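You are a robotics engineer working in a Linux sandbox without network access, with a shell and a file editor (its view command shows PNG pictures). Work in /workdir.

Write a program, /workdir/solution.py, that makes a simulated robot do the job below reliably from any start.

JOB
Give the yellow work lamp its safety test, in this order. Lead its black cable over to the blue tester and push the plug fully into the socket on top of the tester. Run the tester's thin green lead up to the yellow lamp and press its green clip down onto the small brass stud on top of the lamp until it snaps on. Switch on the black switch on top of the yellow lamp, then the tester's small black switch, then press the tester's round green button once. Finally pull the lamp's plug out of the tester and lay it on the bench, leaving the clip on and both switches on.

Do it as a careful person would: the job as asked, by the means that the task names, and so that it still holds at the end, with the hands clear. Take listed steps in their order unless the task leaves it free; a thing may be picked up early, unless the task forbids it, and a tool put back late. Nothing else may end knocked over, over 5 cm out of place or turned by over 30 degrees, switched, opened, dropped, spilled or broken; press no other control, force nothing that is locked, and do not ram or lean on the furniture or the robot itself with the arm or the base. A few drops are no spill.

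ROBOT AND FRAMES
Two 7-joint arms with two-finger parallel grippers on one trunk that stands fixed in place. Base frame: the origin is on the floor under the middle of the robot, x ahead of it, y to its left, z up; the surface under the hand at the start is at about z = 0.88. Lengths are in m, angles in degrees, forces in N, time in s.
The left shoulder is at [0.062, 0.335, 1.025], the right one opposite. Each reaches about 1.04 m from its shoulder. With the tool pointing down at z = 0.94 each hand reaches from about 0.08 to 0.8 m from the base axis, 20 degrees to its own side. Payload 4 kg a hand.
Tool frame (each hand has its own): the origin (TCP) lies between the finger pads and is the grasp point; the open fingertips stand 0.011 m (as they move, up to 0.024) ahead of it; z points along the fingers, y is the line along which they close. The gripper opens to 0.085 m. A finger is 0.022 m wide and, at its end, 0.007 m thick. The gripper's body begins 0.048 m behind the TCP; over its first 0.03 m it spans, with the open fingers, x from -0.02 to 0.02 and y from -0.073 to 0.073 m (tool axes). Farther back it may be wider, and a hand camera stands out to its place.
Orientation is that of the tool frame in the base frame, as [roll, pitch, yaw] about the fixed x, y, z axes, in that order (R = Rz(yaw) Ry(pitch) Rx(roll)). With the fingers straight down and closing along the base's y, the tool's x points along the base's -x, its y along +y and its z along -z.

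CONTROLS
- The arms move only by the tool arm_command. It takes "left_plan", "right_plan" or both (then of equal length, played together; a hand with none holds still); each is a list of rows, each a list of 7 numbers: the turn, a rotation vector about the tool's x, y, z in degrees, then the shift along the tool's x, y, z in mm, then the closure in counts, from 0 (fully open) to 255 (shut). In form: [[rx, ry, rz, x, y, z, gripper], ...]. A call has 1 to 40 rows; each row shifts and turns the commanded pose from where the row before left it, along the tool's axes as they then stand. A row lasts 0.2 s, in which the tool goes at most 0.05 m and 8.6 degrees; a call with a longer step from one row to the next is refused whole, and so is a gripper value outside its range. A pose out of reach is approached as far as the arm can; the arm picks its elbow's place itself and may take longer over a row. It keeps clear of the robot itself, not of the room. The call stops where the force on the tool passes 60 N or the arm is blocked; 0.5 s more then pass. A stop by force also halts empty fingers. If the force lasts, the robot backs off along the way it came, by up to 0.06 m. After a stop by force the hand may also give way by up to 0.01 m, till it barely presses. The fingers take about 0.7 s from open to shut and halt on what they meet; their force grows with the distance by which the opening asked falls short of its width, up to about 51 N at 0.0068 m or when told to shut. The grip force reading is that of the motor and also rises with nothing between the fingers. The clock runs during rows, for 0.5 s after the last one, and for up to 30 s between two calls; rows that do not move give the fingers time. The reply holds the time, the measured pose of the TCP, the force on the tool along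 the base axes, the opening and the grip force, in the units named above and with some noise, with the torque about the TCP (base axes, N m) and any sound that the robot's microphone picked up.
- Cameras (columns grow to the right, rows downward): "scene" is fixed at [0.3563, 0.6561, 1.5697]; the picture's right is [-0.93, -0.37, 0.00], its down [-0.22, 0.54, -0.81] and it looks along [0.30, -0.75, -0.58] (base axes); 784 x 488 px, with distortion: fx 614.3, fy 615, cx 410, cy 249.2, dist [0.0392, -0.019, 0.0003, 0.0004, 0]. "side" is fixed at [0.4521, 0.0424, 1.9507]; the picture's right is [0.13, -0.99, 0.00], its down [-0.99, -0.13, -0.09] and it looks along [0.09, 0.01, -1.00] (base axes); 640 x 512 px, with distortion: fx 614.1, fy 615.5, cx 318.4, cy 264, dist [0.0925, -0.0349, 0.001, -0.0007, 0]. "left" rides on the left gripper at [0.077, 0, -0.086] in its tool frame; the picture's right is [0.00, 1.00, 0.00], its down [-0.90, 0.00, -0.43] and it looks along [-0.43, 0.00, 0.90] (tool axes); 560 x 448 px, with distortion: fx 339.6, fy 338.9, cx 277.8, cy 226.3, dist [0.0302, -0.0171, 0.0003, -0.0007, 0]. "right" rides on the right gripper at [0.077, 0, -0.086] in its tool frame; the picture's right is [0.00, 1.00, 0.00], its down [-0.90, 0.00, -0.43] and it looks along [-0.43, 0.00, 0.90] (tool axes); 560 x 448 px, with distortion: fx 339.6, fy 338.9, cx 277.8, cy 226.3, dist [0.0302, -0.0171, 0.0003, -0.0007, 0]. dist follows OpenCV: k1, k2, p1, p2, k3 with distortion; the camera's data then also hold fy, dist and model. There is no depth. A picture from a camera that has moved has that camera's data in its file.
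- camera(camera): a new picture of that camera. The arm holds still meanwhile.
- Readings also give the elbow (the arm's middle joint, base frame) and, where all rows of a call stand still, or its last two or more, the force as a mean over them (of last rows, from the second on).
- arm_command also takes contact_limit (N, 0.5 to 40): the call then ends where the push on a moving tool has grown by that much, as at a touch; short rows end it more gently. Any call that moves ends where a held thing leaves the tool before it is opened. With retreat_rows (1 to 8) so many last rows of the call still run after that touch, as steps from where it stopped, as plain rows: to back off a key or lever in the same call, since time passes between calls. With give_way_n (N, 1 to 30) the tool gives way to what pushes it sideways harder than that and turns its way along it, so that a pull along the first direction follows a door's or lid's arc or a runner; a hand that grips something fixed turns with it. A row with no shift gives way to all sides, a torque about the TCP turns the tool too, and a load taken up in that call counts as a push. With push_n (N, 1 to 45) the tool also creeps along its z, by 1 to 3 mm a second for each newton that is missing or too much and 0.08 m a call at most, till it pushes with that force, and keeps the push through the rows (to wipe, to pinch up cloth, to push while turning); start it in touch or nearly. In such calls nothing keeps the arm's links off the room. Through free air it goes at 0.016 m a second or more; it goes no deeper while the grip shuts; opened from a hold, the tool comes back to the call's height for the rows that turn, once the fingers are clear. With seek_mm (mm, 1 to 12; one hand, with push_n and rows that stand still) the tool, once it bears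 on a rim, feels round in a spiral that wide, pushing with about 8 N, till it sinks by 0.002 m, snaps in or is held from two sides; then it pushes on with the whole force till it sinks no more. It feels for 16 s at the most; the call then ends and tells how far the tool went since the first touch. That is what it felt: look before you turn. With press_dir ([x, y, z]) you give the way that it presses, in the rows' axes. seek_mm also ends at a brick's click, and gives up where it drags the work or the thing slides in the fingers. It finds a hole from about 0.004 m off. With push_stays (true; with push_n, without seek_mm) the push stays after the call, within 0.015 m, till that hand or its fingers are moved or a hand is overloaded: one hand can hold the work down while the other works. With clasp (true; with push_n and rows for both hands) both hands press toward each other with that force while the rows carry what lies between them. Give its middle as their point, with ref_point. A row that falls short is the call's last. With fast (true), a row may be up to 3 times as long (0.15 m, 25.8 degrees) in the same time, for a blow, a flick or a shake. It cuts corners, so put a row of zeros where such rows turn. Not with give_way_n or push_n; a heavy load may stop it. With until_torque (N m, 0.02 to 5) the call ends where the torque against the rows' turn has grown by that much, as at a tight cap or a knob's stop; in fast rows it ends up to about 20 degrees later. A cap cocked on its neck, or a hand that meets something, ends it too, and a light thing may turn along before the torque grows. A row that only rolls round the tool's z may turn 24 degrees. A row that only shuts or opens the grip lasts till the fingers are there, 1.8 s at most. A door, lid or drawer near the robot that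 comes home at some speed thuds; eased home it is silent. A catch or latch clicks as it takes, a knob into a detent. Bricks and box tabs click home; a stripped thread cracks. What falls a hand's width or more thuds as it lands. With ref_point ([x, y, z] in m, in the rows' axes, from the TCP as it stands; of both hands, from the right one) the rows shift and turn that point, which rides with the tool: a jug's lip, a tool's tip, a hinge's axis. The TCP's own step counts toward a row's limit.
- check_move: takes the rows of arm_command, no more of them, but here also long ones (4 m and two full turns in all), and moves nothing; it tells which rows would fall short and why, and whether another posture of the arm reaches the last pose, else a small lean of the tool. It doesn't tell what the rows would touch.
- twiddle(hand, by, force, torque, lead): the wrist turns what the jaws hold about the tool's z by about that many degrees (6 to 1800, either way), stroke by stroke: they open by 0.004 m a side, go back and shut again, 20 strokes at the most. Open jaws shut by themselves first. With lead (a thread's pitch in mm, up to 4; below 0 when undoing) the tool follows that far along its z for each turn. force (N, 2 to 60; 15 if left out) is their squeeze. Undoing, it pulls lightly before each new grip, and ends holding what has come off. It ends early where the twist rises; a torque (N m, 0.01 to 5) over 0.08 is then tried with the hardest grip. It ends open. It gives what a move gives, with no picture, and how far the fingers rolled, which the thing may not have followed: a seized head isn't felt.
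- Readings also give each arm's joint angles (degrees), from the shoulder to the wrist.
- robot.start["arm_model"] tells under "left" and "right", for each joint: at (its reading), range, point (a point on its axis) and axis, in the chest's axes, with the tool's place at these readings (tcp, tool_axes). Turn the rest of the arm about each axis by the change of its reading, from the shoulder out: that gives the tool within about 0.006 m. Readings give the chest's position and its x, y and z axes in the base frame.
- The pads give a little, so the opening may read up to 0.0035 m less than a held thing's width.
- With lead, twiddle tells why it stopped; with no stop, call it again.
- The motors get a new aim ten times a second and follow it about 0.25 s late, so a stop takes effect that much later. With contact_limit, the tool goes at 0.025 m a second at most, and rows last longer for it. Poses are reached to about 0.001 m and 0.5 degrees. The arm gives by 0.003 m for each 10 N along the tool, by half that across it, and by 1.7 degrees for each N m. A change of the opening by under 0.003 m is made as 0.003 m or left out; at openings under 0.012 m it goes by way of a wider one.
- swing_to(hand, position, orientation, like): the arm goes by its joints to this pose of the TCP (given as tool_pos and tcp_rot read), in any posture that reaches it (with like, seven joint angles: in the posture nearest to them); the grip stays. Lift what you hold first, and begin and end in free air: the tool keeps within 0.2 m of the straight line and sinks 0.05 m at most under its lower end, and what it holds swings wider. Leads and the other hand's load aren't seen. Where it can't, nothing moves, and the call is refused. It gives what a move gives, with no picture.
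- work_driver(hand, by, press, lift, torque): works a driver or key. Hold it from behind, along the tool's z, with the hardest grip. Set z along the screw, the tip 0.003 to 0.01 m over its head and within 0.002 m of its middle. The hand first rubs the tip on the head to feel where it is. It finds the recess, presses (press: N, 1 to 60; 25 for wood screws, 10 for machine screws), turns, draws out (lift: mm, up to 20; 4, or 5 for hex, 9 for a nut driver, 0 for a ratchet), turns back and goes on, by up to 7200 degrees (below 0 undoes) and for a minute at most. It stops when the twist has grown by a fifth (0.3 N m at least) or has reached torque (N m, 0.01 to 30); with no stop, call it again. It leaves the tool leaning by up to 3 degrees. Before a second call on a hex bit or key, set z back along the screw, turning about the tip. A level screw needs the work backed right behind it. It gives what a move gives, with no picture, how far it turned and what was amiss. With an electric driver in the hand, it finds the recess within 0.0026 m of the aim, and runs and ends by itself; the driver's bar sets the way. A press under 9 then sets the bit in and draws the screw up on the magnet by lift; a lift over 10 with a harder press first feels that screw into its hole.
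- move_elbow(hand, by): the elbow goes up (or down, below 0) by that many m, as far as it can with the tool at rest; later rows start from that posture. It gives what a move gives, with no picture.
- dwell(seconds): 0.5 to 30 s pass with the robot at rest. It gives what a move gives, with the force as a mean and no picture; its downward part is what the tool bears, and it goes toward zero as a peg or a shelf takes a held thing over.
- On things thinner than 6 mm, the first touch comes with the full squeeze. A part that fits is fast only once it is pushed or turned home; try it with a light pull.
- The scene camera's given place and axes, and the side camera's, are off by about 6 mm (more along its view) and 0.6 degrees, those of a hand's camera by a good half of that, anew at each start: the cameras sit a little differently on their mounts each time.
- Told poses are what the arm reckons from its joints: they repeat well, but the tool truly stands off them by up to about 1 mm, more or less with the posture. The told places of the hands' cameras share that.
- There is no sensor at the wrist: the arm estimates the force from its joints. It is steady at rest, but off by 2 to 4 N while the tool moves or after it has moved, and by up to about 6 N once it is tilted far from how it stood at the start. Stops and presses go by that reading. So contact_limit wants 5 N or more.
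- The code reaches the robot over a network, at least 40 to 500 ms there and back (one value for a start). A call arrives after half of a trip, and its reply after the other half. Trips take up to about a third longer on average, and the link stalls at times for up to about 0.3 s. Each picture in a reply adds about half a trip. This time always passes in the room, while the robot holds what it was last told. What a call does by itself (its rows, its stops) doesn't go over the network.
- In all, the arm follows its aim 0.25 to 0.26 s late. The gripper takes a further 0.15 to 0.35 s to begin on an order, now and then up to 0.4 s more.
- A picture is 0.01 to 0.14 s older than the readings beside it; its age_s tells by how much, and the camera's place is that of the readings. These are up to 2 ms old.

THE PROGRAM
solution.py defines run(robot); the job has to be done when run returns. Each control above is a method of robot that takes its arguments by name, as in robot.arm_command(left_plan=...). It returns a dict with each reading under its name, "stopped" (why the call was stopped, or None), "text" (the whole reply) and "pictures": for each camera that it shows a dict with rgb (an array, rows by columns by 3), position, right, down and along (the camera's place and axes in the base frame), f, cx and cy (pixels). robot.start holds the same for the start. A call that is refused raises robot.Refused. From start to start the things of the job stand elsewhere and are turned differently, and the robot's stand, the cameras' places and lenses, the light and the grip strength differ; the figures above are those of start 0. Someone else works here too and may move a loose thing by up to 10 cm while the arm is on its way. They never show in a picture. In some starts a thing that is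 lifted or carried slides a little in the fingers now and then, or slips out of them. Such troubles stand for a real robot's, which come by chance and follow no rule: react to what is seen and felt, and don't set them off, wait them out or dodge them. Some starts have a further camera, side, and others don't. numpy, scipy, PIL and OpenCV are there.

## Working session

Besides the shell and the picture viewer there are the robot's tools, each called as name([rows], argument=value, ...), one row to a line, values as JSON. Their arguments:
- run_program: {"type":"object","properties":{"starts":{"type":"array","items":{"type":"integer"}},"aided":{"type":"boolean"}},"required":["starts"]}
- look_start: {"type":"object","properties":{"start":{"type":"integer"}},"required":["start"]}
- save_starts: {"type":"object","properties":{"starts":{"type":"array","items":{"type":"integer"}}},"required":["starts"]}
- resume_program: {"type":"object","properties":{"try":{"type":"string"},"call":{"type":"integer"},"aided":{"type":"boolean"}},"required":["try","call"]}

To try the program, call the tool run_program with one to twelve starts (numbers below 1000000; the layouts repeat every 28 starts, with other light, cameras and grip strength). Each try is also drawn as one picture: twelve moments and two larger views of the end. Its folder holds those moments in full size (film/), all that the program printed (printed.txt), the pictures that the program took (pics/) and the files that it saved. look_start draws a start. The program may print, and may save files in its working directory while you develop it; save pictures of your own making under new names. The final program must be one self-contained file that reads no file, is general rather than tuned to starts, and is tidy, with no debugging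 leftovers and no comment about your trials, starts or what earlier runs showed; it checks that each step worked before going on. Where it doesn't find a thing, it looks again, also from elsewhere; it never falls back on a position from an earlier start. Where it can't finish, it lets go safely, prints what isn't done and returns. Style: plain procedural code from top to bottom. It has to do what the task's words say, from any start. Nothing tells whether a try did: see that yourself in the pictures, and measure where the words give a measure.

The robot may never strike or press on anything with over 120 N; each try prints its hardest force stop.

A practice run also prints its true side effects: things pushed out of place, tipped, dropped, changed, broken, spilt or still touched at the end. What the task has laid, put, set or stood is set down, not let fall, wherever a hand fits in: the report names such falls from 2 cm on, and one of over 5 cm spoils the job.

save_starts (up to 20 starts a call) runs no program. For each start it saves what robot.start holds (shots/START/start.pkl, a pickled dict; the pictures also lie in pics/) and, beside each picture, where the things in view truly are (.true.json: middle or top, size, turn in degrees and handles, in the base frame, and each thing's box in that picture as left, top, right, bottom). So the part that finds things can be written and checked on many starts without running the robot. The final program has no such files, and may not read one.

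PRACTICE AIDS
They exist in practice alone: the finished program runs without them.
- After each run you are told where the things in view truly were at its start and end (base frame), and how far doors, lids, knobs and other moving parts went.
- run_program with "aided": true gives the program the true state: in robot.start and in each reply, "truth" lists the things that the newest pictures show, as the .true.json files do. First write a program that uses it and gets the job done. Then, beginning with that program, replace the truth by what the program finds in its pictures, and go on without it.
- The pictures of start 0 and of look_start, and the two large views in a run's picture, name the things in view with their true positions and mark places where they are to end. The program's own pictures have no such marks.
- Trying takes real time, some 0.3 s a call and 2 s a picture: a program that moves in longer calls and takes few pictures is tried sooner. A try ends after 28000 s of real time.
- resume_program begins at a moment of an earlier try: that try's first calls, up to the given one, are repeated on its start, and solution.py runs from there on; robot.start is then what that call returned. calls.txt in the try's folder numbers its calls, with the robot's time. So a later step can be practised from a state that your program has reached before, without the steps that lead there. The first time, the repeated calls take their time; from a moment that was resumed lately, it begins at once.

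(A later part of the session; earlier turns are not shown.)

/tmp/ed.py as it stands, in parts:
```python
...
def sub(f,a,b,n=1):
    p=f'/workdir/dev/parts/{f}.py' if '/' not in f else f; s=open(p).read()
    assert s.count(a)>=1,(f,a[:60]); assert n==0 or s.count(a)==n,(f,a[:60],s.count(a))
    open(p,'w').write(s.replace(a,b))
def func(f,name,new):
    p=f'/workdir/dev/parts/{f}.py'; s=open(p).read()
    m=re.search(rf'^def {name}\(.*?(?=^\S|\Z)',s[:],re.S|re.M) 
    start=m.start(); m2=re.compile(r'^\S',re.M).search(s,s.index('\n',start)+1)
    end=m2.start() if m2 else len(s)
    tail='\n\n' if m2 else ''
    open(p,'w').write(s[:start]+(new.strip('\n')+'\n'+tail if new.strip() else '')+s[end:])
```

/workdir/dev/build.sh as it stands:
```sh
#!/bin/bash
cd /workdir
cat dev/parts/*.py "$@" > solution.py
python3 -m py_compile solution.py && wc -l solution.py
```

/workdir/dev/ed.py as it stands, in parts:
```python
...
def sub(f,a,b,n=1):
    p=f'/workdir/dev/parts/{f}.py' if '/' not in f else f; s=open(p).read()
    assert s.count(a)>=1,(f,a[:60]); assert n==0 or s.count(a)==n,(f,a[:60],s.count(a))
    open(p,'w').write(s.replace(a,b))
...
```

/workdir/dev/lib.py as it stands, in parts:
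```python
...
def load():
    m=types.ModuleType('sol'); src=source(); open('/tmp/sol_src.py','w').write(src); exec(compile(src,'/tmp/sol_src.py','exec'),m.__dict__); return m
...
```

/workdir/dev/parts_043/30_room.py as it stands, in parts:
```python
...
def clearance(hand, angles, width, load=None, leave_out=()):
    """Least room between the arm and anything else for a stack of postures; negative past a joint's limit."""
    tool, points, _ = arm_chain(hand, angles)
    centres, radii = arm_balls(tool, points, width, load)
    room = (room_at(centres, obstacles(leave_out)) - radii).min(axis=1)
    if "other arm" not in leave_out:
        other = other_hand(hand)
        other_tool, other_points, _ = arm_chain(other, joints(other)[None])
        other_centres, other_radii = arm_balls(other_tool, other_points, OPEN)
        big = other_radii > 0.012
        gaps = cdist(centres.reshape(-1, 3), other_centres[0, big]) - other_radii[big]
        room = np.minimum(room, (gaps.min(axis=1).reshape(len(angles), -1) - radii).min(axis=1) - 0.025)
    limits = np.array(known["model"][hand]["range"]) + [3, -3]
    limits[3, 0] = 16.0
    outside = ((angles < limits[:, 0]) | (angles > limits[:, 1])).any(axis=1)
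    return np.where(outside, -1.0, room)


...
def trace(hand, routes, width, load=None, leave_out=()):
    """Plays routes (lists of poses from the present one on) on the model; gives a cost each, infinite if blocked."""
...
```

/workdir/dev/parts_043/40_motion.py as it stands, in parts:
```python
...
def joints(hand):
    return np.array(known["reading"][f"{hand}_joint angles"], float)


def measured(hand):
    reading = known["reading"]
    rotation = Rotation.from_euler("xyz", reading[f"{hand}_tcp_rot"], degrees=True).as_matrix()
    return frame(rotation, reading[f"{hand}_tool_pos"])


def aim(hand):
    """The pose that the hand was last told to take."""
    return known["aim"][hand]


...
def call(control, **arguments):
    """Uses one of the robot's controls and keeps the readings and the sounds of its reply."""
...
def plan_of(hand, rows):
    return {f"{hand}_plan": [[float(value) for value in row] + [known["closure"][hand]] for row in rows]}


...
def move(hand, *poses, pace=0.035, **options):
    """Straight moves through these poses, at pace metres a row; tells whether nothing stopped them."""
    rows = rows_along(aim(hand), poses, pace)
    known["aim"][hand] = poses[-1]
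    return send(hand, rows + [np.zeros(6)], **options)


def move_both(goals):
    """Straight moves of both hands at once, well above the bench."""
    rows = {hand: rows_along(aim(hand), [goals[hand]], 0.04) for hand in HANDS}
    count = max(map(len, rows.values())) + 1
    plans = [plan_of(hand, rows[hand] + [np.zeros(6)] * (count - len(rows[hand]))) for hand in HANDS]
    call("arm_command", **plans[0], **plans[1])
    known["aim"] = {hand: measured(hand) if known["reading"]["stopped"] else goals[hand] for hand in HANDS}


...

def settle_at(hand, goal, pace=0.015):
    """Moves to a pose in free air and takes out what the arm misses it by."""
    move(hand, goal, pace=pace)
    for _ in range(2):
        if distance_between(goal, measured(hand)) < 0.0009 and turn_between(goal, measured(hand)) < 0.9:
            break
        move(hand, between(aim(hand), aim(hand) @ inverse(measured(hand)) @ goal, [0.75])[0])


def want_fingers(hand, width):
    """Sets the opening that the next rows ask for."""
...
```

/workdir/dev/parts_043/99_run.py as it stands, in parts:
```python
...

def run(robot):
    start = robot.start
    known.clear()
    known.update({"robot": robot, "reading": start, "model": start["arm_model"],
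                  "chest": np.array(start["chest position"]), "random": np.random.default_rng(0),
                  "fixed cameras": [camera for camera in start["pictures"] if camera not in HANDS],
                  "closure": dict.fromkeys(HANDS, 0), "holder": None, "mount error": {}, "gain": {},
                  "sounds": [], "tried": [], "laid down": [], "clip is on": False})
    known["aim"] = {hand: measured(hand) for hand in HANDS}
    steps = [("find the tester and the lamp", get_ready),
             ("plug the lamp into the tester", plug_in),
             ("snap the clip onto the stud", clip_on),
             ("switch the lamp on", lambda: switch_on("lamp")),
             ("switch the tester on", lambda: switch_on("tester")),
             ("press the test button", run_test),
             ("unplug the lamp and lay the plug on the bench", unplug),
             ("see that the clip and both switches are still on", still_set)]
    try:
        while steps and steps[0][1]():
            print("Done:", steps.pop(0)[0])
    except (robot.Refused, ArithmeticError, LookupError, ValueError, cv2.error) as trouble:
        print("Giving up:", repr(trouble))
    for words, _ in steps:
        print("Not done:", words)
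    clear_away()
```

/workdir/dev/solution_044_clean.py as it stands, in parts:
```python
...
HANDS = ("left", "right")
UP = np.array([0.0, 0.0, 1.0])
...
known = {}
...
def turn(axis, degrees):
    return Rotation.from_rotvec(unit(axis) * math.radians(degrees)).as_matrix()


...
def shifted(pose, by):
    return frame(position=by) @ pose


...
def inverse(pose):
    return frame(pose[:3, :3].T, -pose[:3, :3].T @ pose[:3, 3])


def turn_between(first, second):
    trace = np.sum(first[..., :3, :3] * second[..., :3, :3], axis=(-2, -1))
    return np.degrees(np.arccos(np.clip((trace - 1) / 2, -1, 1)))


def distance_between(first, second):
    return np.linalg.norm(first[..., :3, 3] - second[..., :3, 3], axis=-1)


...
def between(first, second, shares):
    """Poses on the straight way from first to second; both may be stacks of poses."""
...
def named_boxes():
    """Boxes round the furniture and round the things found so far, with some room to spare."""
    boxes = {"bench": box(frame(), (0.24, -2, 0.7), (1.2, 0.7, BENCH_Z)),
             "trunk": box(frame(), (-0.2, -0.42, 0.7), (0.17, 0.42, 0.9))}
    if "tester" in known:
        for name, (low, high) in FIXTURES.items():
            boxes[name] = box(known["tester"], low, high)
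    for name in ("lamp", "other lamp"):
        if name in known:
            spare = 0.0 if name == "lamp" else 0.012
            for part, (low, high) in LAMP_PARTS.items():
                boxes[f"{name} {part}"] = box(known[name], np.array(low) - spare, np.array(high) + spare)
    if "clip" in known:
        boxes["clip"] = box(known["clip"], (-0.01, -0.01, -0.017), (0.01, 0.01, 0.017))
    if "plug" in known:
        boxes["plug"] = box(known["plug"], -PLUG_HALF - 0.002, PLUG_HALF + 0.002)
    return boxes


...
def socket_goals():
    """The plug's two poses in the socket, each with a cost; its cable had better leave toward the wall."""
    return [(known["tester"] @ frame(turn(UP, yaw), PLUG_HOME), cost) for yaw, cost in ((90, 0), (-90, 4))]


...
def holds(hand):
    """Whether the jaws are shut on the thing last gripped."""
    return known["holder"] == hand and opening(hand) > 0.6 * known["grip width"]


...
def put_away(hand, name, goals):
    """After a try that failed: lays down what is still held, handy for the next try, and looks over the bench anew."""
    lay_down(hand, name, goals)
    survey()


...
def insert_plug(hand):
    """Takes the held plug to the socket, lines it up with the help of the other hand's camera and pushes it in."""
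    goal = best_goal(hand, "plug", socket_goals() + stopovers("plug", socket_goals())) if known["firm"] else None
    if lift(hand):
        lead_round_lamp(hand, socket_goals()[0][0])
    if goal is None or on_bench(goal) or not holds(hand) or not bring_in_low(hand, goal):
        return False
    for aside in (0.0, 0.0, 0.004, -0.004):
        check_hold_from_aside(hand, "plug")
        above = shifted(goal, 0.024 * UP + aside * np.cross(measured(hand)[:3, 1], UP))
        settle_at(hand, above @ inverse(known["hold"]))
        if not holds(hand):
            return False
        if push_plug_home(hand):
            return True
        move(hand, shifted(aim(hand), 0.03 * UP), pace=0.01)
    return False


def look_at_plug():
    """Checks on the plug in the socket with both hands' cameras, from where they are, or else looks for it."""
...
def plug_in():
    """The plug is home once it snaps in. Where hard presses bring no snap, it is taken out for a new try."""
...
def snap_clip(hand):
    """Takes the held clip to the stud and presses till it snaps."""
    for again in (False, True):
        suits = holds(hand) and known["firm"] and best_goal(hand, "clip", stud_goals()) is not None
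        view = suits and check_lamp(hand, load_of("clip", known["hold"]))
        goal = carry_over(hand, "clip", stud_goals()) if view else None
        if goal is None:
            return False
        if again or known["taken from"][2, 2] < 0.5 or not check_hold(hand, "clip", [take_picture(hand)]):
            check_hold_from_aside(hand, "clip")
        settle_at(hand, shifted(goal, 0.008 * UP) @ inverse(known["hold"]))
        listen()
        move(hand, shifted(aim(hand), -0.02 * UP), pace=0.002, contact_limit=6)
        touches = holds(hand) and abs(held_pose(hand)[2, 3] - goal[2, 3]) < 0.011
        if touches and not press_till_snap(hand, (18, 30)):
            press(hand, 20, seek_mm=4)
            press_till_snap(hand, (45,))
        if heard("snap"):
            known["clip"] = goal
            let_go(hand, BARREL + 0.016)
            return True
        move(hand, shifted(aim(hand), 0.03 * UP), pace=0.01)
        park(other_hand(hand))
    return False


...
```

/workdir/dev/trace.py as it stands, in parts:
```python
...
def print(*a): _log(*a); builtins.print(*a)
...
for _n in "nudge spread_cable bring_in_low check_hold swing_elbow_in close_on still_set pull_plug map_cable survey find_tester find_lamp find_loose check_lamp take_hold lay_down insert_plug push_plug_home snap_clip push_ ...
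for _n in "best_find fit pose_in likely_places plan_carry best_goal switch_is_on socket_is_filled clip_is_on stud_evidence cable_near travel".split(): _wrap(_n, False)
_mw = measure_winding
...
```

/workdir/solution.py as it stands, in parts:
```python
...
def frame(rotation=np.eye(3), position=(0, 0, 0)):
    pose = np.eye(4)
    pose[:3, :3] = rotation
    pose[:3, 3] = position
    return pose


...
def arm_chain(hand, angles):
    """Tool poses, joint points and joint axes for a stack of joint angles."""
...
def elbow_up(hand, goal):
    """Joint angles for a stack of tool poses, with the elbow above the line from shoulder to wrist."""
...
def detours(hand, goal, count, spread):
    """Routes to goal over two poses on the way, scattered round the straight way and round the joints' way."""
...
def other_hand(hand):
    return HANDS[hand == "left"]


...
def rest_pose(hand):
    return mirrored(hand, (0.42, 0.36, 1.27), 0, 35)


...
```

```bash
cd /workdir; sed -n 120,132p dev/parts/60_find.py; cat > /tmp/fix.py <<'E'
import sys; sys.path.insert(0,'/workdir/dev')
from ed import sub, func
func('40_motion','send','''
def cut_short():
    """Whether the last move was stopped, or fell short because a pose was out of reach."""
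    return bool(known["reading"]["stopped"]) or "out of reach" in known["reading"]["text"]


def send(hand, rows, **options):
    """Plays rows on one hand; tells whether they ran to their end."""
    for first in range(0, len(rows), 40):
        call("arm_command", **plan_of(hand, rows[first:first + 40]), **options)
        if cut_short() or "push_n" in options:
            known["aim"][hand] = measured(hand)
            return not cut_short()
    return True
''')
sub('40_motion','measured(hand) if known["reading"]["stopped"] else goals[hand]','measured(hand) if cut_short() else goals[hand]')
sub('40_motion','measured(hand) if known["reading"]["stopped"] else goal\n','measured(hand) if cut_short() else goal\n')
func('40_motion','settle_at','''
def settle_at(hand, goal, pace=0.015):
    """Moves to a pose in free air and takes out what the arm misses it by; tells whether it is there."""
    move(hand, goal, pace=pace)
    for _ in range(2):
        if distance_between(goal, measured(hand)) < 0.0009 and turn_between(goal, measured(hand)) < 0.9:
            break
        move(hand, between(aim(hand), aim(hand) @ inverse(measured(hand)) @ goal, [0.75])[0])
    return distance_between(goal, measured(hand)) < 0.004 and turn_between(goal, measured(hand)) < 5
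''')
sub('80_steps','''        settle_at(hand, above @ inverse(known["hold"]))
        if not holds(hand):
            return False
''','''        if not (settle_at(hand, above @ inverse(known["hold"])) and holds(hand)):
            return False
''')
sub('80_steps','''        settle_at(hand, shifted(goal, 0.008 * UP) @ inverse(known["hold"]))
''','''        if not settle_at(hand, shifted(goal, 0.008 * UP) @ inverse(known["hold"])):
            return False
''')
sub('30_room','''    outside = ((angles < limits[:, 0]) | (angles > limits[:, 1])).any(axis=1)
''','''    low, high = np.minimum(limits[:, 0], joints(hand) - 0.3), np.maximum(limits[:, 1], joints(hand) + 0.3)
    outside = ((angles < low) | (angles > high)).any(axis=1)
''')
sub('30_room','''    """Least room between the arm and anything else for a stack of postures; negative past a joint's limit."""
''','''    """Least room between the arm and anything else for a stack of postures; negative past a joint's limit.

    A joint that is at its limit now may stay there, but go no farther.
    """
''')
sub('/workdir/dev/trace.py','stud_evidence cable_near travel"','stud_evidence cable_near travel settle_at"')
E
python3 /tmp/fix.py; sed -n '/^def trace/,/^def detours/p' dev/parts/30_room.py; sed -n '/^def raise_elbow/,/^def travel/p' dev/parts/40_motion.py; dev/build.sh dev/trace.py
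python3 - <<'E'
import re,glob,numpy as np
lim=np.array([[-172,172],[-123,123],[-172,172],[16,142],[-172,172],[-114,114],[-172,172]])
n=0;out=[]
for f in sorted(glob.glob('/workdir/runs/03[5-9]*/trace.txt')):
    hit=[]
    for l in open(f):
        m=re.search(r'#(\d+) (\w+) (\w+) .* q (\[.*?\]) F',l)
        if m and int(m[1])>3:
            q=np.array(eval(m[4])); bad=np.flatnonzero((q<lim[:,0])|(q>lim[:,1]))
            if len(bad): hit.append(f"#{m[1]}{m[2][:3]}:j{bad[0]+1}={q[bad[0]]}")
    n+=1
    if hit: out.append(f.split('/')[3]+' '+' '.join(hit[:5])+f' ({len(hit)})')
print(n,'runs;',len(out),'with a joint past the margin'); print('\n'.join(out[:22]))
E
```

```text
    rim = target + 0.02 * np.array([level(degrees) for degrees in range(0, 360, 60)])
    screens = obstacles(leave_out + unseen) + hand_boxes(other_hand(hand), hand)[-2:]
    for index in np.flatnonzero(np.isfinite(cost)):
        cost[index] += 4 * hidden(cameras[index], rim, screens).mean()
    for index in np.argsort(cost)[:min(3, np.isfinite(cost).sum())]:
        before = known["reading"]
        if travel(hand, poses[index], load, leave_out):
            return take_picture(hand)
        if known["reading"]["stopped"] and known["reading"] is not before:
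            break
    return None


def trace(hand, routes, width, load=None, leave_out=()):
    """Plays routes (lists of poses from the present one on) on the model; gives a cost each, infinite if blocked."""
    routes = np.asarray(routes)
    angles = np.tile(joints(hand), (len(routes), 1))
    first = arm_chain(hand, angles[:1])[0][0]
    least = min(0.001, clearance(hand, angles[:1], width, load, leave_out)[0] - 0.001)
    cost, alive, behind = np.zeros(len(routes)), np.arange(len(routes)), np.tile(first, (len(routes), 1, 1))
    for leg in range(routes.shape[1]):
        error = pose_error(behind, routes[:, leg])
        length = np.linalg.norm(error[:, :3], axis=1) + 0.15 * np.linalg.norm(error[:, 3:], axis=1)
        steps = int(length[alive].max() / 0.02) + 1
        for goal in between(behind, routes[:, leg], np.arange(1, steps + 1) / steps):
            moved = step_joints(hand, angles[alive], goal[alive], 3)
            room = clearance(hand, moved, width, load, leave_out)
            tool, points, _ = arm_chain(hand, moved)
            fine = np.abs(pose_error(tool, goal[alive])).max(axis=1) < 0.002
            swing = np.abs(moved - angles[alive]).max(axis=1)
            cramped = np.clip(1 - room / 0.04, 0, 1) ** 2 + np.clip(1 - moved[:, 3] / 30, 0, 1)
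            cramped += np.clip(1 - np.abs(moved[:, 5]) / 25, 0, 1) + (elbow_aside(points) / 0.25) ** 2
            cost[alive] += length[alive] / steps * (1 + 6 * cramped) + 0.002 * swing
            angles[alive] = moved
            alive = alive[fine & (room > least) & (swing < 25)]
            if not len(alive):
                return np.full(len(routes), np.inf)
        behind = routes[:, leg]
    return np.where(np.isin(np.arange(len(routes)), alive), cost, np.inf)


def detours(hand, goal, count, spread):
def raise_elbow(hand):
    ideal = arm_chain(hand, elbow_up(hand, aim(hand)[None]))[1][0, 3]
    elbow = np.array(known["reading"][f"{hand}_elbow"])
    if np.linalg.norm(ideal - elbow) > 0.06 and ideal[2] - elbow[2] > 0.005:
        try:
            call("move_elbow", hand=hand, by=float(ideal[2] - elbow[2]))
        except known["robot"].Refused:
            return


def travel(hand, goal, load=None, leave_out=(), pace=0.04, extra_cost=None):
2217 solution.py
60 runs; 3 with a joint past the margin
035_start128 #128mov:j7=175 #129arm:j7=175 #130arm:j7=174 (3)
035_start132 #121mov:j1=-174 #123arm:j1=-174 #128arm:j1=-173 #129arm:j1=-173 #130arm:j1=-174 (12)
037_start183 #79arm:j4=14 (1)
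```

```bash
cd /workdir; cat > /tmp/lim.py <<'E'
import re,pickle,numpy as np,warnings,importlib.util
warnings.simplefilter('ignore')
spec=importlib.util.spec_from_file_location('s','/workdir/solution.py'); S=importlib.util.module_from_spec(spec); spec.loader.exec_module(S)
from scipy.spatial.transform import Rotation as R
def setup(run,hand,q):
    K=pickle.load(open(f'runs/{run}/views.pkl','rb'))['known']; S.known.clear(); S.known.update(K)
    for k in ('plug','clip'): S.known.pop(k,None)
    o=S.other_hand(hand); S.known['reading']={f'{hand}_joint angles':q,f'{o}_joint angles':S.elbow_up(o,S.rest_pose(o)[None])[0]}
    S.known['aim']={hand:S.arm_chain(hand,np.array([q],float))[0][0]}
def test(name,hand,goal):
    res=[]
    for count,spread in ((40,.7),(200,1.3),(400,1.8)):
        res.append(int(np.isfinite(S.trace(hand,S.detours(hand,goal,count,spread),0.04)).sum()))
        if res[-1]: break
    print('   ',name,'routes found',res)
for run,ns in (('035_start128',(128,)),('035_start132',(121,123,130)),('037_start183',(79,))):
    T=open(f'runs/{run}/trace.txt').read().split('\n')
    for n in ns:
        i=[k for k,l in enumerate(T) if re.search(rf'#{n} (arm|mov)',l)][0]
        m=re.search(r'#\d+ \w+ (\w) .* q (\[.*?\]) F',T[i]); hand='left' if m[1]=='L' else 'right'; q=eval(m[2])
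        setup(run,hand,q); print(run,n,hand,q)
        nxt=[re.search(rf'travel {hand} \[(\[.*?\]) (\[.*?\])\]',l) for l in T[i+2:]]; nxt=[x for x in nxt if x][0]
        test('next goal',hand,S.frame(R.from_euler('xyz',eval(nxt[2]),degrees=True).as_matrix(),np.array(eval(nxt[1]))/1000)); test('rest',hand,S.rest_pose(hand))
import glob
run=[d for d in sorted(glob.glob('runs/03[5-9]*')) if int(d.split('start')[1])%28==12][-1][5:]
setup(run,'left',[79.9,81.2,131.0,80.7,91.1,-101.8,-175.3]); print('404 via',run)
a=S.aim('left'); test('over socket','left',S.shifted(a,np.array([0,-0.092,0.032]))); test('rest','left',S.rest_pose('left'))
E
python3 /tmp/lim.py
```

```text
035_start128 128 right [28, -18, 22, 88, -171, -74, 175]
    next goal routes found [22]
    rest routes found [27]
035_start132 121 right [-174, -30, -162, 85, -49, 80, -65]
    next goal routes found [29]
    rest routes found [35]
035_start132 123 right [-174, -36, -136, 79, -56, 101, -51]
    next goal routes found [35]
    rest routes found [38]
035_start132 130 right [-174, -38, -136, 80, -58, 102, -48]
    next goal routes found [35]
    rest routes found [39]
037_start183 79 right [20, 64, 12, 14, -18, 90, -150]
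    next goal routes found [2]
    rest routes found [29]
404 via 039_start348
    over socket routes found [0, 0, 0]
    rest routes found [18]
```

run_program(starts=[404], aided=true)

```text
start 404: the program ran to its end; ended at 302 s after 142 calls; force stops 0; side effects: none; picture: runs/048_start404/film.png
truly, at the start (base frame, m): yellow task lamp plug middle [0.788, 0.187, 0.902], turned 7.0 degrees; test outlet on top of the appliance tester middle [0.55, -0.145, 0.958], turned 90.0 degrees; yellow task lamp middle [0.628, 0.284, 0.967], turned 110.0 degrees; yellow task lamp switch middle [0.632, 0.286, 1.06], turned to -0.0 degrees (shut 0.0, open 60.0); appliance tester power switch middle [0.515, 0.015, 0.95], turned to -0.0 degrees (shut 0.0, open 60.0); appliance tester test button middle [0.52, -0.04, 0.944], slid to -0.0 (shut 0.0, open 0.004); voltage pen switch middle [0.367, -0.283, 0.908], turned to -0.0 degrees (shut 0.0, open 60.0); heat gun dial middle [0.455, -0.55, 1.095], turned to 0.0 degrees (shut 0.0, open 120.0); voltage pen middle [0.357, -0.335, 0.891], turned 170.0 degrees; heat gun lead middle [0.712, -0.478, 1.041]; electrician bench second drawer middle [0.476, -0.262, 0.762], slid to 0.0 (shut 0.0, open 0.34); green earth clip middle [0.47, 0.17, 0.897], turned -90.0 degrees; white flex offcut middle [0.332, 0.075, 0.883]; earth test lead middle [0.409, 0.016, 0.883]; ceiling rose middle [0.71, 0.26, 1.467], turned -88.0 degrees; red task lamp switch middle [0.595, 0.48, 1.06], turned to -0.0 degrees (shut 0.0, open 60.0)
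truly, at the end (base frame, m): yellow task lamp plug middle [0.847, -0.055, 0.898], turned 82.0 degrees; test outlet on top of the appliance tester middle [0.55, -0.145, 0.958], turned 90.0 degrees; yellow task lamp middle [0.629, 0.284, 0.967], turned 111.0 degrees; yellow task lamp switch middle [0.624, 0.282, 1.06], turned to 60.0 degrees (shut 0.0, open 60.0); appliance tester power switch middle [0.525, 0.015, 0.95], turned to 60.0 degrees (shut 0.0, open 60.0); appliance tester test button middle [0.52, -0.04, 0.944], slid to -0.0 (shut 0.0, open 0.004); heat gun dial middle [0.455, -0.55, 1.095], turned to 0.0 degrees (shut 0.0, open 120.0); green earth clip middle [0.614, 0.321, 1.071], turned -49.0 degrees; red task lamp switch middle [0.595, 0.48, 1.06], turned to -0.0 degrees (shut 0.0, open 60.0); ceiling rose middle [0.71, 0.36, 1.467], turned -89.0 degrees; ceiling rose middle [0.71, 0.46, 1.467], turned -89.0 degrees; ceiling rose middle [0.71, 0.26, 1.467], turned -88.0 degrees; red task lamp middle [0.6, 0.48, 0.967], turned -90.0 degrees; voltage pen switch middle [0.367, -0.283, 0.908], turned to -0.0 degrees (shut 0.0, open 60.0); cross screwdriver middle [0.703, -0.2, 1.465], turned -92.0 degrees; voltage pen middle [0.357, -0.335, 0.891], turned 170.0 degrees
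truly, parts that move: yellow task lamp switch turns from 0 (shut) to 60 (open) degrees: -0 at the start, -0 to 60 on the way, 60 at the end; appliance tester power switch turns from 0 (shut) to 60 (open) degrees: -0 at the start, -0 to 60 on the way, 60 at the end; appliance tester test button slides from 0 (shut) to 4 (open) mm: -0 at the start, -0 to 3.5 on the way, -0 at the end; voltage pen switch turns from 0 (shut) to 60 (open) degrees: -0 at the start, -0 to -0 on the way, -0 at the end; heat gun dial turns from 0 (shut) to 120 (open) degrees: 0 at the start, 0 to 0 on the way, 0 at the end; electrician bench second drawer slides from 0 (shut) to 340 (open) mm: 0 at the start, 0 to 0 on the way, 0 at the end; red task lamp switch turns from 0 (shut) to 60 (open) degrees: -0 at the start, -0 to -0 on the way, -0 at the end; electrician bench first drawer slides from 0 (shut) to 340 (open) mm: 0 at the start, 0 to 0 on the way, 0 at the end
Done: find the tester and the lamp
Done: plug the lamp into the tester
Done: snap the clip onto the stud
Done: switch the lamp on
Done: switch the tester on
Done: press the test button
Done: unplug the lamp and lay the plug on the bench
Done: see that the clip and both switches are still on
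```

```bash
cd /workdir; cat dev/parts/99_run.py | sed -n 20,70p; python3 - <<'E'
import pickle,numpy as np,sys
K=pickle.load(open('runs/048_start404/views.pkl','rb'))['known']
def rep(x):
    if isinstance(x,np.ndarray): return f"np.array({np.round(x.astype(float),6).tolist()})"
    if isinstance(x,dict): return '{'+', '.join(f'{k!r}: {rep(v)}' for k,v in x.items())+'}'
    return repr(x)
st={k:K[k] for k in ('model','chest','tester','other lamp','mount error','gain','fixed cameras','lamp')}
open('dev/x_limit.py','w').write('''

STATE = '''+rep(st)+'''
def run(robot):
    global lift
    known.clear()
    known.update({"robot": robot, "reading": robot.start, "random": np.random.default_rng(0), "sounds": [], "tried": [], "clip is on": False, "cable": np.zeros((0, 3)), "laid down": [], "winding": 0.0, "survey": []})
    known.update(STATE)
    known["closure"] = {"left": 255, "right": 0}
    known["aim"] = {hand: measured(hand) for hand in HANDS}
    tool = frame(Rotation.from_euler("xyz", [-179.3, -29.9, -0.6], degrees=True).as_matrix(), [0.5412, -0.0529, 1.02])
    plug = frame(turn(UP, 89.5), [0.55, -0.053, 1.009])
    known.update({"holder": "left", "held": "plug", "firm": True, "grip width": 0.036, "hold": inverse(tool) @ plug, "taken from": frame(turn(UP, 7), [0.788, 0.187, 0.908]), "clip": frame(position=[0.47, 0.17, 0.897])})
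    real, lift = lift, lambda hand: False
    done = insert_plug("left")
    lift = real
    if not done:
        put_away("left", "plug", socket_goals())
    else:
        look_at_plug()
    print("first insert", done, "plug_in", plug_in())
''')
E
dev/build.sh dev/x_limit.py dev/trace.py
```

```text
        view = look_at_switch(name)
        if not (view and (switch_is_on(view, pivot_of(name), True) or switch_on(name))):
            return False
    return clip_is_on(view)


def clear_away():
    """Lays down whatever is still held and takes both hands out of the way."""
    for hand in HANDS:
        if holds(hand):
            lay_down(hand, known["held"])
    for hand in HANDS:
        park(hand)


def run(robot):
    start = robot.start
    known.clear()
    known.update({"robot": robot, "reading": start, "model": start["arm_model"],
                  "chest": np.array(start["chest position"]), "random": np.random.default_rng(0),
                  "fixed cameras": [camera for camera in start["pictures"] if camera not in HANDS],
                  "closure": dict.fromkeys(HANDS, 0), "holder": None, "mount error": {}, "gain": {},
                  "sounds": [], "tried": [], "laid down": [], "clip is on": False})
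    known["aim"] = {hand: measured(hand) for hand in HANDS}
    steps = [("find the tester and the lamp", get_ready),
             ("plug the lamp into the tester", plug_in),
             ("snap the clip onto the stud", clip_on),
             ("switch the lamp on", lambda: switch_on("lamp")),
             ("switch the tester on", lambda: switch_on("tester")),
             ("press the test button", run_test),
             ("unplug the lamp and lay the plug on the bench", unplug),
             ("see that the clip and both switches are still on", still_set)]
    try:
        while steps and steps[0][1]():
            print("Done:", steps.pop(0)[0])
    except (robot.Refused, ArithmeticError, LookupError, ValueError, cv2.error) as trouble:
        print("Giving up:", repr(trouble))
    for words, _ in steps:
        print("Not done:", words)
    clear_away()
2238 solution.py
```

resume_program(try="046_start404", call=31)

```text
start 404: the program ran to its end; ended at 142 s after 25 calls; force stops 1, the hardest at 60 N; side effects: none; picture: runs/049_start404/film.png
truly, at the start (base frame, m): yellow task lamp plug middle [0.788, 0.187, 0.902], turned 7.0 degrees; test outlet on top of the appliance tester middle [0.55, -0.145, 0.958], turned 90.0 degrees; yellow task lamp middle [0.628, 0.284, 0.967], turned 110.0 degrees; yellow task lamp switch middle [0.632, 0.286, 1.06], turned to -0.0 degrees (shut 0.0, open 60.0); appliance tester power switch middle [0.515, 0.015, 0.95], turned to -0.0 degrees (shut 0.0, open 60.0); appliance tester test button middle [0.52, -0.04, 0.944], slid to -0.0 (shut 0.0, open 0.004); voltage pen switch middle [0.367, -0.283, 0.908], turned to -0.0 degrees (shut 0.0, open 60.0); heat gun dial middle [0.455, -0.55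, 1.095], turned to 0.0 degrees (shut 0.0, open 120.0); voltage pen middle [0.357, -0.335, 0.891], turned 170.0 degrees; heat gun lead middle [0.712, -0.478, 1.041]; electrician bench second drawer middle [0.476, -0.262, 0.762], slid to 0.0 (shut 0.0, open 0.34); green earth clip middle [0.47, 0.17, 0.897], turned -90.0 degrees; white flex offcut middle [0.332, 0.075, 0.883]; earth test lead middle [0.409, 0.016, 0.883]; ceiling rose middle [0.71, 0.26, 1.467], turned -88.0 degrees; red task lamp switch middle [0.595, 0.48, 1.06], turned to -0.0 degrees (shut 0.0, open 60.0)
truly, at the end (base frame, m): yellow task lamp plug middle [0.55, -0.145, 0.98], turned 90.0 degrees; test outlet on top of the appliance tester middle [0.55, -0.145, 0.958], turned 90.0 degrees; yellow task lamp middle [0.628, 0.284, 0.967], turned 110.0 degrees; yellow task lamp switch middle [0.632, 0.286, 1.06], turned to -0.0 degrees (shut 0.0, open 60.0); appliance tester power switch middle [0.515, 0.015, 0.95], turned to -0.0 degrees (shut 0.0, open 60.0); appliance tester test button middle [0.52, -0.04, 0.944], slid to -0.0 (shut 0.0, open 0.004); earth test lead middle [0.409, 0.016, 0.883]; yellow task lamp lead middle [0.634, 0.028, 0.916]; white flex offcut middle [0.332, 0.075, 0.883]; green earth clip middle [0.47, 0.17, 0.897], turned -90.0 degrees; red task lamp switch middle [0.595, 0.48, 1.06], turned to -0.0 degrees (shut 0.0, open 60.0); voltage pen switch middle [0.367, -0.283, 0.908], turned to -0.0 degrees (shut 0.0, open 60.0); appliance tester lead middle [0.757, -0.149, 0.917]; ceiling rose middle [0.71, 0.36, 1.467], turned -89.0 degrees; appliance tester plug middle [0.841, -0.12, 1.04], turned -90.0 degrees; voltage pen middle [0.357, -0.335, 0.891], turned 170.0 degrees
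truly, parts that move: yellow task lamp switch turns from 0 (shut) to 60 (open) degrees: -0 at the start, -0 to -0 on the way, -0 at the end; appliance tester power switch turns from 0 (shut) to 60 (open) degrees: -0 at the start, -0 to -0 on the way, -0 at the end; appliance tester test button slides from 0 (shut) to 4 (open) mm: -0 at the start, -0 to -0 on the way, -0 at the end; voltage pen switch turns from 0 (shut) to 60 (open) degrees: -0 at the start, -0 to -0 on the way, -0 at the end; heat gun dial turns from 0 (shut) to 120 (open) degrees: 0 at the start, 0 to 0 on the way, 0 at the end; electrician bench second drawer slides from 0 (shut) to 340 (open) mm: 0 at the start, 0 to 0 on the way, 0 at the end; red task lamp switch turns from 0 (shut) to 60 (open) degrees: -0 at the start, -0 to -0 on the way, -0 at the end; electrician bench first drawer slides from 0 (shut) to 340 (open) mm: 0 at the start, 0 to 0 on the way, 0 at the end
first insert True plug_in True
```

```bash
cd /workdir; dev/build.sh; grep -v " fit \|pose_in\|likely_pl\| pic \|cable" runs/049_start404/trace.txt | sed 's/  */ /g' | cut -c1-165 | head -32; grep -h settle_at runs/04[89]*/trace.txt | sed 's/  */ /g' | cut -c1-100
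```

```text
2135 solution.py
 82.9 insert_plug left
 82.9 best_goal left plug (([[550.1, -145.8, 989.1] [-0.0, -0.0, 90.1]],0),([[550.1, -145.8, 989.1] [0.0, 0.0, -89.9]],4),([[390.1, -35.9, 897.8] [0.0, -90.0, 0.0]],
 82.9 bring_in_low left [[550.1, -145.8, 989.1] [-0.0, -0.0, 90.1]]
 93.3 #1 arm_c L 23 [541.9, -34.9, 1012.2] [-179.3, -29.8, 0.4] q [87, 70, 112, 84, 108, -83, -175] F [0.9, -2.2, 1.3] w 0.036 
 93.3 ELBOW OFF 0.338 predicted [55, 28, 11, 83, 22, 50, -58]
 94.3 #2 move_ L 0 [541.7, -36.1, 1011.9] [-179.3, -29.9, 0.4] q [87, 70, 112, 84, 107, -83, -176] F [0.4, -1.7, 1.0] w 0.036 ['left hand out of reach, approached as
 94.3 travel left [[541.2, -35.8, 1012.1] [-179.3, -29.9, -0.1]] [[0.0, 0.0, 0.017, 0.028]] -> True cpu 1.2
 94.3 check_hold left plug (v3)
 94.3 check_hold -> True
 103.1 #4 arm_c L 26 [543.0, -145.9, 1042.1] [-179.4, -30.1, 0.2] q [56, 40, 1, 57, 26, 68, -63] F [0.9, -1.8, 3.0] w 0.036 
 103.1 travel left [[541.9, -146.1, 1043.1] [-179.3, -30.1, -0.2]] [[-0.001, -0.0, 0.018, 0.028]] -> True cpu 1.1
 103.1 bring_in_low -> True cpu 2.4
 107.3 #5 arm_c R 16 [578.5, -245.7, 1122.2] [179.8, -49.9, 105.1] q [-27, 46, -36, 50, -24, 102, 100] F [1.3, 2.6, -0.5] w 0.0853 
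 108.9 #6 move_ R 0 [578.4, -246.0, 1122.5] [179.9, -49.9, 105.0] q [-21, 43, -16, 50, -36, 106, 107] F [-0.3, 1.4, -2.2] w 0.0853 
 108.9 travel right [[578.2, -246.0, 1123.4] [180.0, -50.0, 105.0]] None -> True
 108.9 check_hold left plug (v8,v7)
 108.9 check_hold -> True
 110.8 #9 arm_c L 3 [542.3, -145.9, 1024.6] [-179.4, -30.3, 0.2] q [56, 40, 1, 60, 27, 65, -64] F [-0.3, -2.4, 1.0] w 0.036 
 111.9 #10 arm_c L 2 [542.5, -145.5, 1025.4] [-179.3, -30.4, -0.3] q [56, 40, 1, 60, 27, 65, -64] F [-1.0, -2.1, 0.1] w 0.036 
 111.9 settle_at left [[541.9, -146.2, 1025.5] [-179.3, -30.5, -0.2]] -> True
 111.9 push_plug_home left
 114.6 #11 arm_c L 14 {'contact_limit': 8} [542.1, -146.2, 1013.0] [-179.3, -30.4, -0.3] q [56, 40, 1, 62, 27, 63, -65] F [-0.1, 0.3, 2.0] w 0.036 ['stopped in row 1
 116.7 #12 arm_c L 7 {'push_n': 25} [541.8, -145.9, 1005.4] [-179.8, -31.0, 0.0] q [57, 40, 2, 64, 28, 60, -66] F [-5.8, 4.0, 22.5] w 0.036 
 118.2 #13 arm_c L 7 {'push_n': 45} [541.6, -145.7, 1000.9] [-180.0, -31.2, 0.1] q [57, 40, 2, 65, 28, 60, -67] F [-2.0, -0.7, 4.7] w 0.036 ['heard: snap', 'stopped 
 119.8 #14 arm_c L 5 {'push_n': 2} [541.7, -145.7, 1000.9] [-180.0, -31.2, 0.1] q [57, 40, 2, 65, 28, 60, -67] F [-3.1, -0.2, 1.6] w 0.036 
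 121.1 #15 arm_c L 1 [542.5, -146.0, 1002.0] [-180.0, -31.2, 0.1] q [57, 40, 2, 65, 28, 60, -66] F [-0.2, -1.6, 2.8] w 0.0515 
 122.9 #16 arm_c L 6 [518.5, -145.8, 1054.8] [-180.0, -31.2, 0.1] q [59, 36, 2, 61, 27, 67, -65] F [0.9, -1.3, 2.6] w 0.0515 
 122.9 push_plug_home -> True
 122.9 insert_plug -> True cpu 6.0
 122.9 WINDING 80
 122.9 socket_is_filled (v17,v18) -> True
 122.9 find_loose plug
 92.4 settle_at left [[553.1, -144.9, 1026.1] [179.4, 32.0, 179.5]] -> True
 164.8 settle_at left [[609.5, 324.9, 1100.3] [179.9, -20.2, -50.0]] -> True
 111.9 settle_at left [[541.9, -146.2, 1025.5] [-179.3, -30.5, -0.2]] -> True
```

```bash
cd /workdir; wc -l solution.py; awk 'length>120' solution.py | wc -l; grep -n -i "stop" runs/049_start404/trace.txt | head -30; ls runs | tail -8; cat dev/build.sh
```

```text
2135 solution.py
0
29: 114.6      #11 arm_c L 14 {'contact_limit': 8} [542.1, -146.2, 1013.0] [-179.3, -30.4, -0.3] q [56, 40, 1, 62, 27, 63, -65] F [-0.1, 0.3, 2.0] w 0.036 ['stopped in row 10 (left hand): the force on the tool changed']
31: 118.2      #13 arm_c L 7 {'push_n': 45} [541.6, -145.7, 1000.9] [-180.0, -31.2, 0.1] q [57, 40, 2, 65, 28, 60, -67] F [-2.0, -0.7, 4.7] w 0.036 ['heard: snap', 'stopped in row 5 (left hand): the force on the tool passed i']
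046_start413
046_start415
046_start416
046_start418
046_start419
047_start404
048_start404
049_start404
#!/bin/bash
cd /workdir
cat dev/parts/*.py "$@" > solution.py
python3 -m py_compile solution.py && wc -l solution.py
```

```bash
cd /workdir; sed -n 1,70p runs/049_start404/trace.txt | cut -c1-330; ls runs/049_start404; sed -n 1,30p runs/049_start404/calls.txt | cut -c1-250
```

```text
  82.9  insert_plug left
  82.9    best_goal left plug (([[550.1, -145.8, 989.1] [-0.0, -0.0, 90.1]],0),([[550.1, -145.8, 989.1] [0.0, 0.0, -89.9]],4),([[390.1, -35.9, 897.8] [0.0, -90.0, 0.0]],31.454)..314) -> [[550.1, -145.8, 989.1] [-0.0, -0.0, 90.1]]
  82.9    bring_in_low left [[550.1, -145.8, 989.1] [-0.0, -0.0, 90.1]]
  93.3      #1 arm_c L 23  [541.9, -34.9, 1012.2] [-179.3, -29.8, 0.4] q [87, 70, 112, 84, 108, -83, -175] F [0.9, -2.2, 1.3] w 0.036 
  93.3      ELBOW OFF 0.338 predicted [55, 28, 11, 83, 22, 50, -58]
  94.3      #2 move_ L 0  [541.7, -36.1, 1011.9] [-179.3, -29.9, 0.4] q [87, 70, 112, 84, 107, -83, -176] F [0.4, -1.7, 1.0] w 0.036 ['left hand out of reach, approached as far as the arm can: ro']
  94.3      travel left [[541.2, -35.8, 1012.1] [-179.3, -29.9, -0.1]] [[0.0, 0.0, 0.017, 0.028]] -> True cpu 1.2
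  94.3      #3 pic left
  94.3      check_hold left plug (v3)
  94.3        fit (v3) [[541.7, -36.1, 1011.9] [-179.3, -29.9, 0.4]] (10,6,3..4) -> ([[541.1, -35.8, 1010.9] [-179.2, -29.8, 0.5]],0.698)
  94.3        fit (v3) [[541.7, -36.1, 1011.9] [-179.3, -29.9, 0.4]] -> ([[541.1, -35.7, 1010.7] [-179.2, -29.7, 0.5]],0.706)
  94.3      check_hold -> True
 103.1      #4 arm_c L 26  [543.0, -145.9, 1042.1] [-179.4, -30.1, 0.2] q [56, 40, 1, 57, 26, 68, -63] F [0.9, -1.8, 3.0] w 0.036 
 103.1      travel left [[541.9, -146.1, 1043.1] [-179.3, -30.1, -0.2]] [[-0.001, -0.0, 0.018, 0.028]] -> True cpu 1.1
 103.1    bring_in_low -> True cpu 2.4
 107.3    #5 arm_c R 16  [578.5, -245.7, 1122.2] [179.8, -49.9, 105.1] q [-27, 46, -36, 50, -24, 102, 100] F [1.3, 2.6, -0.5] w 0.0853 
 108.9    #6 move_ R 0  [578.4, -246.0, 1122.5] [179.9, -49.9, 105.0] q [-21, 43, -16, 50, -36, 106, 107] F [-0.3, 1.4, -2.2] w 0.0853 
 108.9    travel right [[578.2, -246.0, 1123.4] [180.0, -50.0, 105.0]] None -> True
 108.9    #7 pic right
 108.9    #8 pic left
 108.9    check_hold left plug (v8,v7)
 108.9      fit (v8,v7) [[543.0, -146.0, 1042.3] [-179.3, -29.8, 0.1]] (10,6,3..4) -> ([[542.9, -146.0, 1041.9] [-179.3, -29.4, 0.1]],0.751)
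 108.9      fit (v8,v7) [[543.0, -146.0, 1042.3] [-179.3, -29.8, 0.1]] -> ([[542.9, -145.9, 1041.8] [-179.3, -29.4, 0.1]],0.743)
 108.9    check_hold -> True
 110.8    #9 arm_c L 3  [542.3, -145.9, 1024.6] [-179.4, -30.3, 0.2] q [56, 40, 1, 60, 27, 65, -64] F [-0.3, -2.4, 1.0] w 0.036 
 111.9    #10 arm_c L 2  [542.5, -145.5, 1025.4] [-179.3, -30.4, -0.3] q [56, 40, 1, 60, 27, 65, -64] F [-1.0, -2.1, 0.1] w 0.036 
 111.9    settle_at left [[541.9, -146.2, 1025.5] [-179.3, -30.5, -0.2]] -> True
 111.9    push_plug_home left
 114.6      #11 arm_c L 14 {'contact_limit': 8} [542.1, -146.2, 1013.0] [-179.3, -30.4, -0.3] q [56, 40, 1, 62, 27, 63, -65] F [-0.1, 0.3, 2.0] w 0.036 ['stopped in row 10 (left hand): the force on the tool changed']
 116.7      #12 arm_c L 7 {'push_n': 25} [541.8, -145.9, 1005.4] [-179.8, -31.0, 0.0] q [57, 40, 2, 64, 28, 60, -66] F [-5.8, 4.0, 22.5] w 0.036 
 118.2      #13 arm_c L 7 {'push_n': 45} [541.6, -145.7, 1000.9] [-180.0, -31.2, 0.1] q [57, 40, 2, 65, 28, 60, -67] F [-2.0, -0.7, 4.7] w 0.036 ['heard: snap', 'stopped in row 5 (left hand): the force on the tool passed i']
 119.8      #14 arm_c L 5 {'push_n': 2} [541.7, -145.7, 1000.9] [-180.0, -31.2, 0.1] q [57, 40, 2, 65, 28, 60, -67] F [-3.1, -0.2, 1.6] w 0.036 
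 121.1      #15 arm_c L 1  [542.5, -146.0, 1002.0] [-180.0, -31.2, 0.1] q [57, 40, 2, 65, 28, 60, -66] F [-0.2, -1.6, 2.8] w 0.0515 
 122.9      #16 arm_c L 6  [518.5, -145.8, 1054.8] [-180.0, -31.2, 0.1] q [59, 36, 2, 61, 27, 67, -65] F [0.9, -1.3, 2.6] w 0.0515 
 122.9    push_plug_home -> True
 122.9  insert_plug -> True cpu 6.0
 122.9  #17 pic left
 122.9  #18 pic right
 122.9  WINDING 80
 122.9  socket_is_filled (v17,v18) -> True
 122.9  find_loose plug
 129.2    #19 arm_c L 18  [419.3, 360.1, 1270.2] [179.8, -35.1, 0.2] q [14, -17, 14, 89, 4, 73, 0] F [2.0, -1.4, 2.5] w 0.0515 
 129.2    travel left [[420.0, 360.0, 1270.0] [180.0, -35.0, 0.0]] -> True cpu 0.7
 131.1    #20 swing L 0  [420.5, 359.8, 1269.9] [179.8, -35.1, 0.2] q [-7, -16, 2, 89, -5, 73, 9] F [3.0, -0.5, 2.3] w 0.0515 
 133.6    #21 arm_c R 7  [549.8, -189.0, 1125.4] [179.9, -19.9, 90.2] q [-2, 25, -10, 63, -15, 89, 83] F [-0.1, 0.0, -0.7] w 0.0853 
 133.6    travel right [[550.0, -188.9, 1126.3] [180.0, -20.0, 90.0]] None -> True
 133.6    #22 pic right
 140.0    #23 arm_c R 21  [490.2, -39.5, 1064.8] [-179.7, -60.3, -60.5] q [77, 49, 38, 63, 29, 94, -108] F [-4.7, 1.5, 0.4] w 0.0853 
 140.0    ELBOW OFF 0.066 predicted [66, 46, 13, 63, 44, 101, -118]
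 141.7    #24 move_ R 0  [489.9, -40.3, 1065.2] [-179.8, -60.2, -60.4] q [68, 46, 17, 63, 42, 100, -117] F [-4.8, 2.0, 1.7] w 0.0853 
 141.7    travel right [[489.1, -40.0, 1066.2] [180.0, -60.0, -60.0]] None -> True
 141.7    #25 pic right
 141.7    socket_is_filled (v22,v25) -> True
 141.7    likely_places (v22,v25) black [0.898, 0.911, 0.96, 0.989] -> ([[555.0, -145.0, 989.0] [0.0, 0.0, 0.0]],[[625.0, -145.0, 960.0] [0.0, 0.0, 0.0]],[[700.0, -175.0, 898.0] [0.0, 0.0, 0.0]])
 141.7    pose_in (v22,v25) plug [0.555, -0.145, 0.989] -> ([[550.0, -145.3, 989.3] [0.6, 0.8, 90.0]],0.756)
 141.7    best_find plug (v22,v25) [0.55, -0.145, 0.989] -> ([[550.0, -145.3, 989.3] [0.6, 0.8, 90.0]],0.756) cpu 0.6
 141.7    map_cable right plug (v22,v25)
 141.7      WINDING 80
 141.7      cable_near (v22,v25) [0.55, -0.146, 0.989] -> arr(30, 3)
 141.7    map_cable -> None cpu 0.5
 141.7  find_loose -> True cpu 2.8
first insert True plug_in True
calls.txt
film
film.png
pics
printed.txt
solution.py
trace.txt
views.pkl
1 8.2 s swing_to
2 9.6 s arm_command
3 18.7 s swing_to
4 18.9 s camera
5 19.1 s camera
6 22.4 s arm_command
7 22.6 s camera
8 22.8 s camera
9 25.9 s arm_command
10 26.1 s camera
11 26.4 s camera
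12 28.4 s arm_command
13 28.5 s camera
14 28.8 s camera
15 31.3 s arm_command
16 31.4 s camera
17 31.7 s camera
18 33.2 s arm_command
19 43.1 s arm_command
20 44.4 s move_elbow
21 44.5 s camera
22 48.0 s arm_command
23 49.4 s move_elbow
24 49.5 s camera
25 65.7 s arm_command
26 65.9 s camera
27 69.0 s arm_command
28 70.8 s arm_command
29 76.3 s arm_command
30 82.0 s arm_command
```

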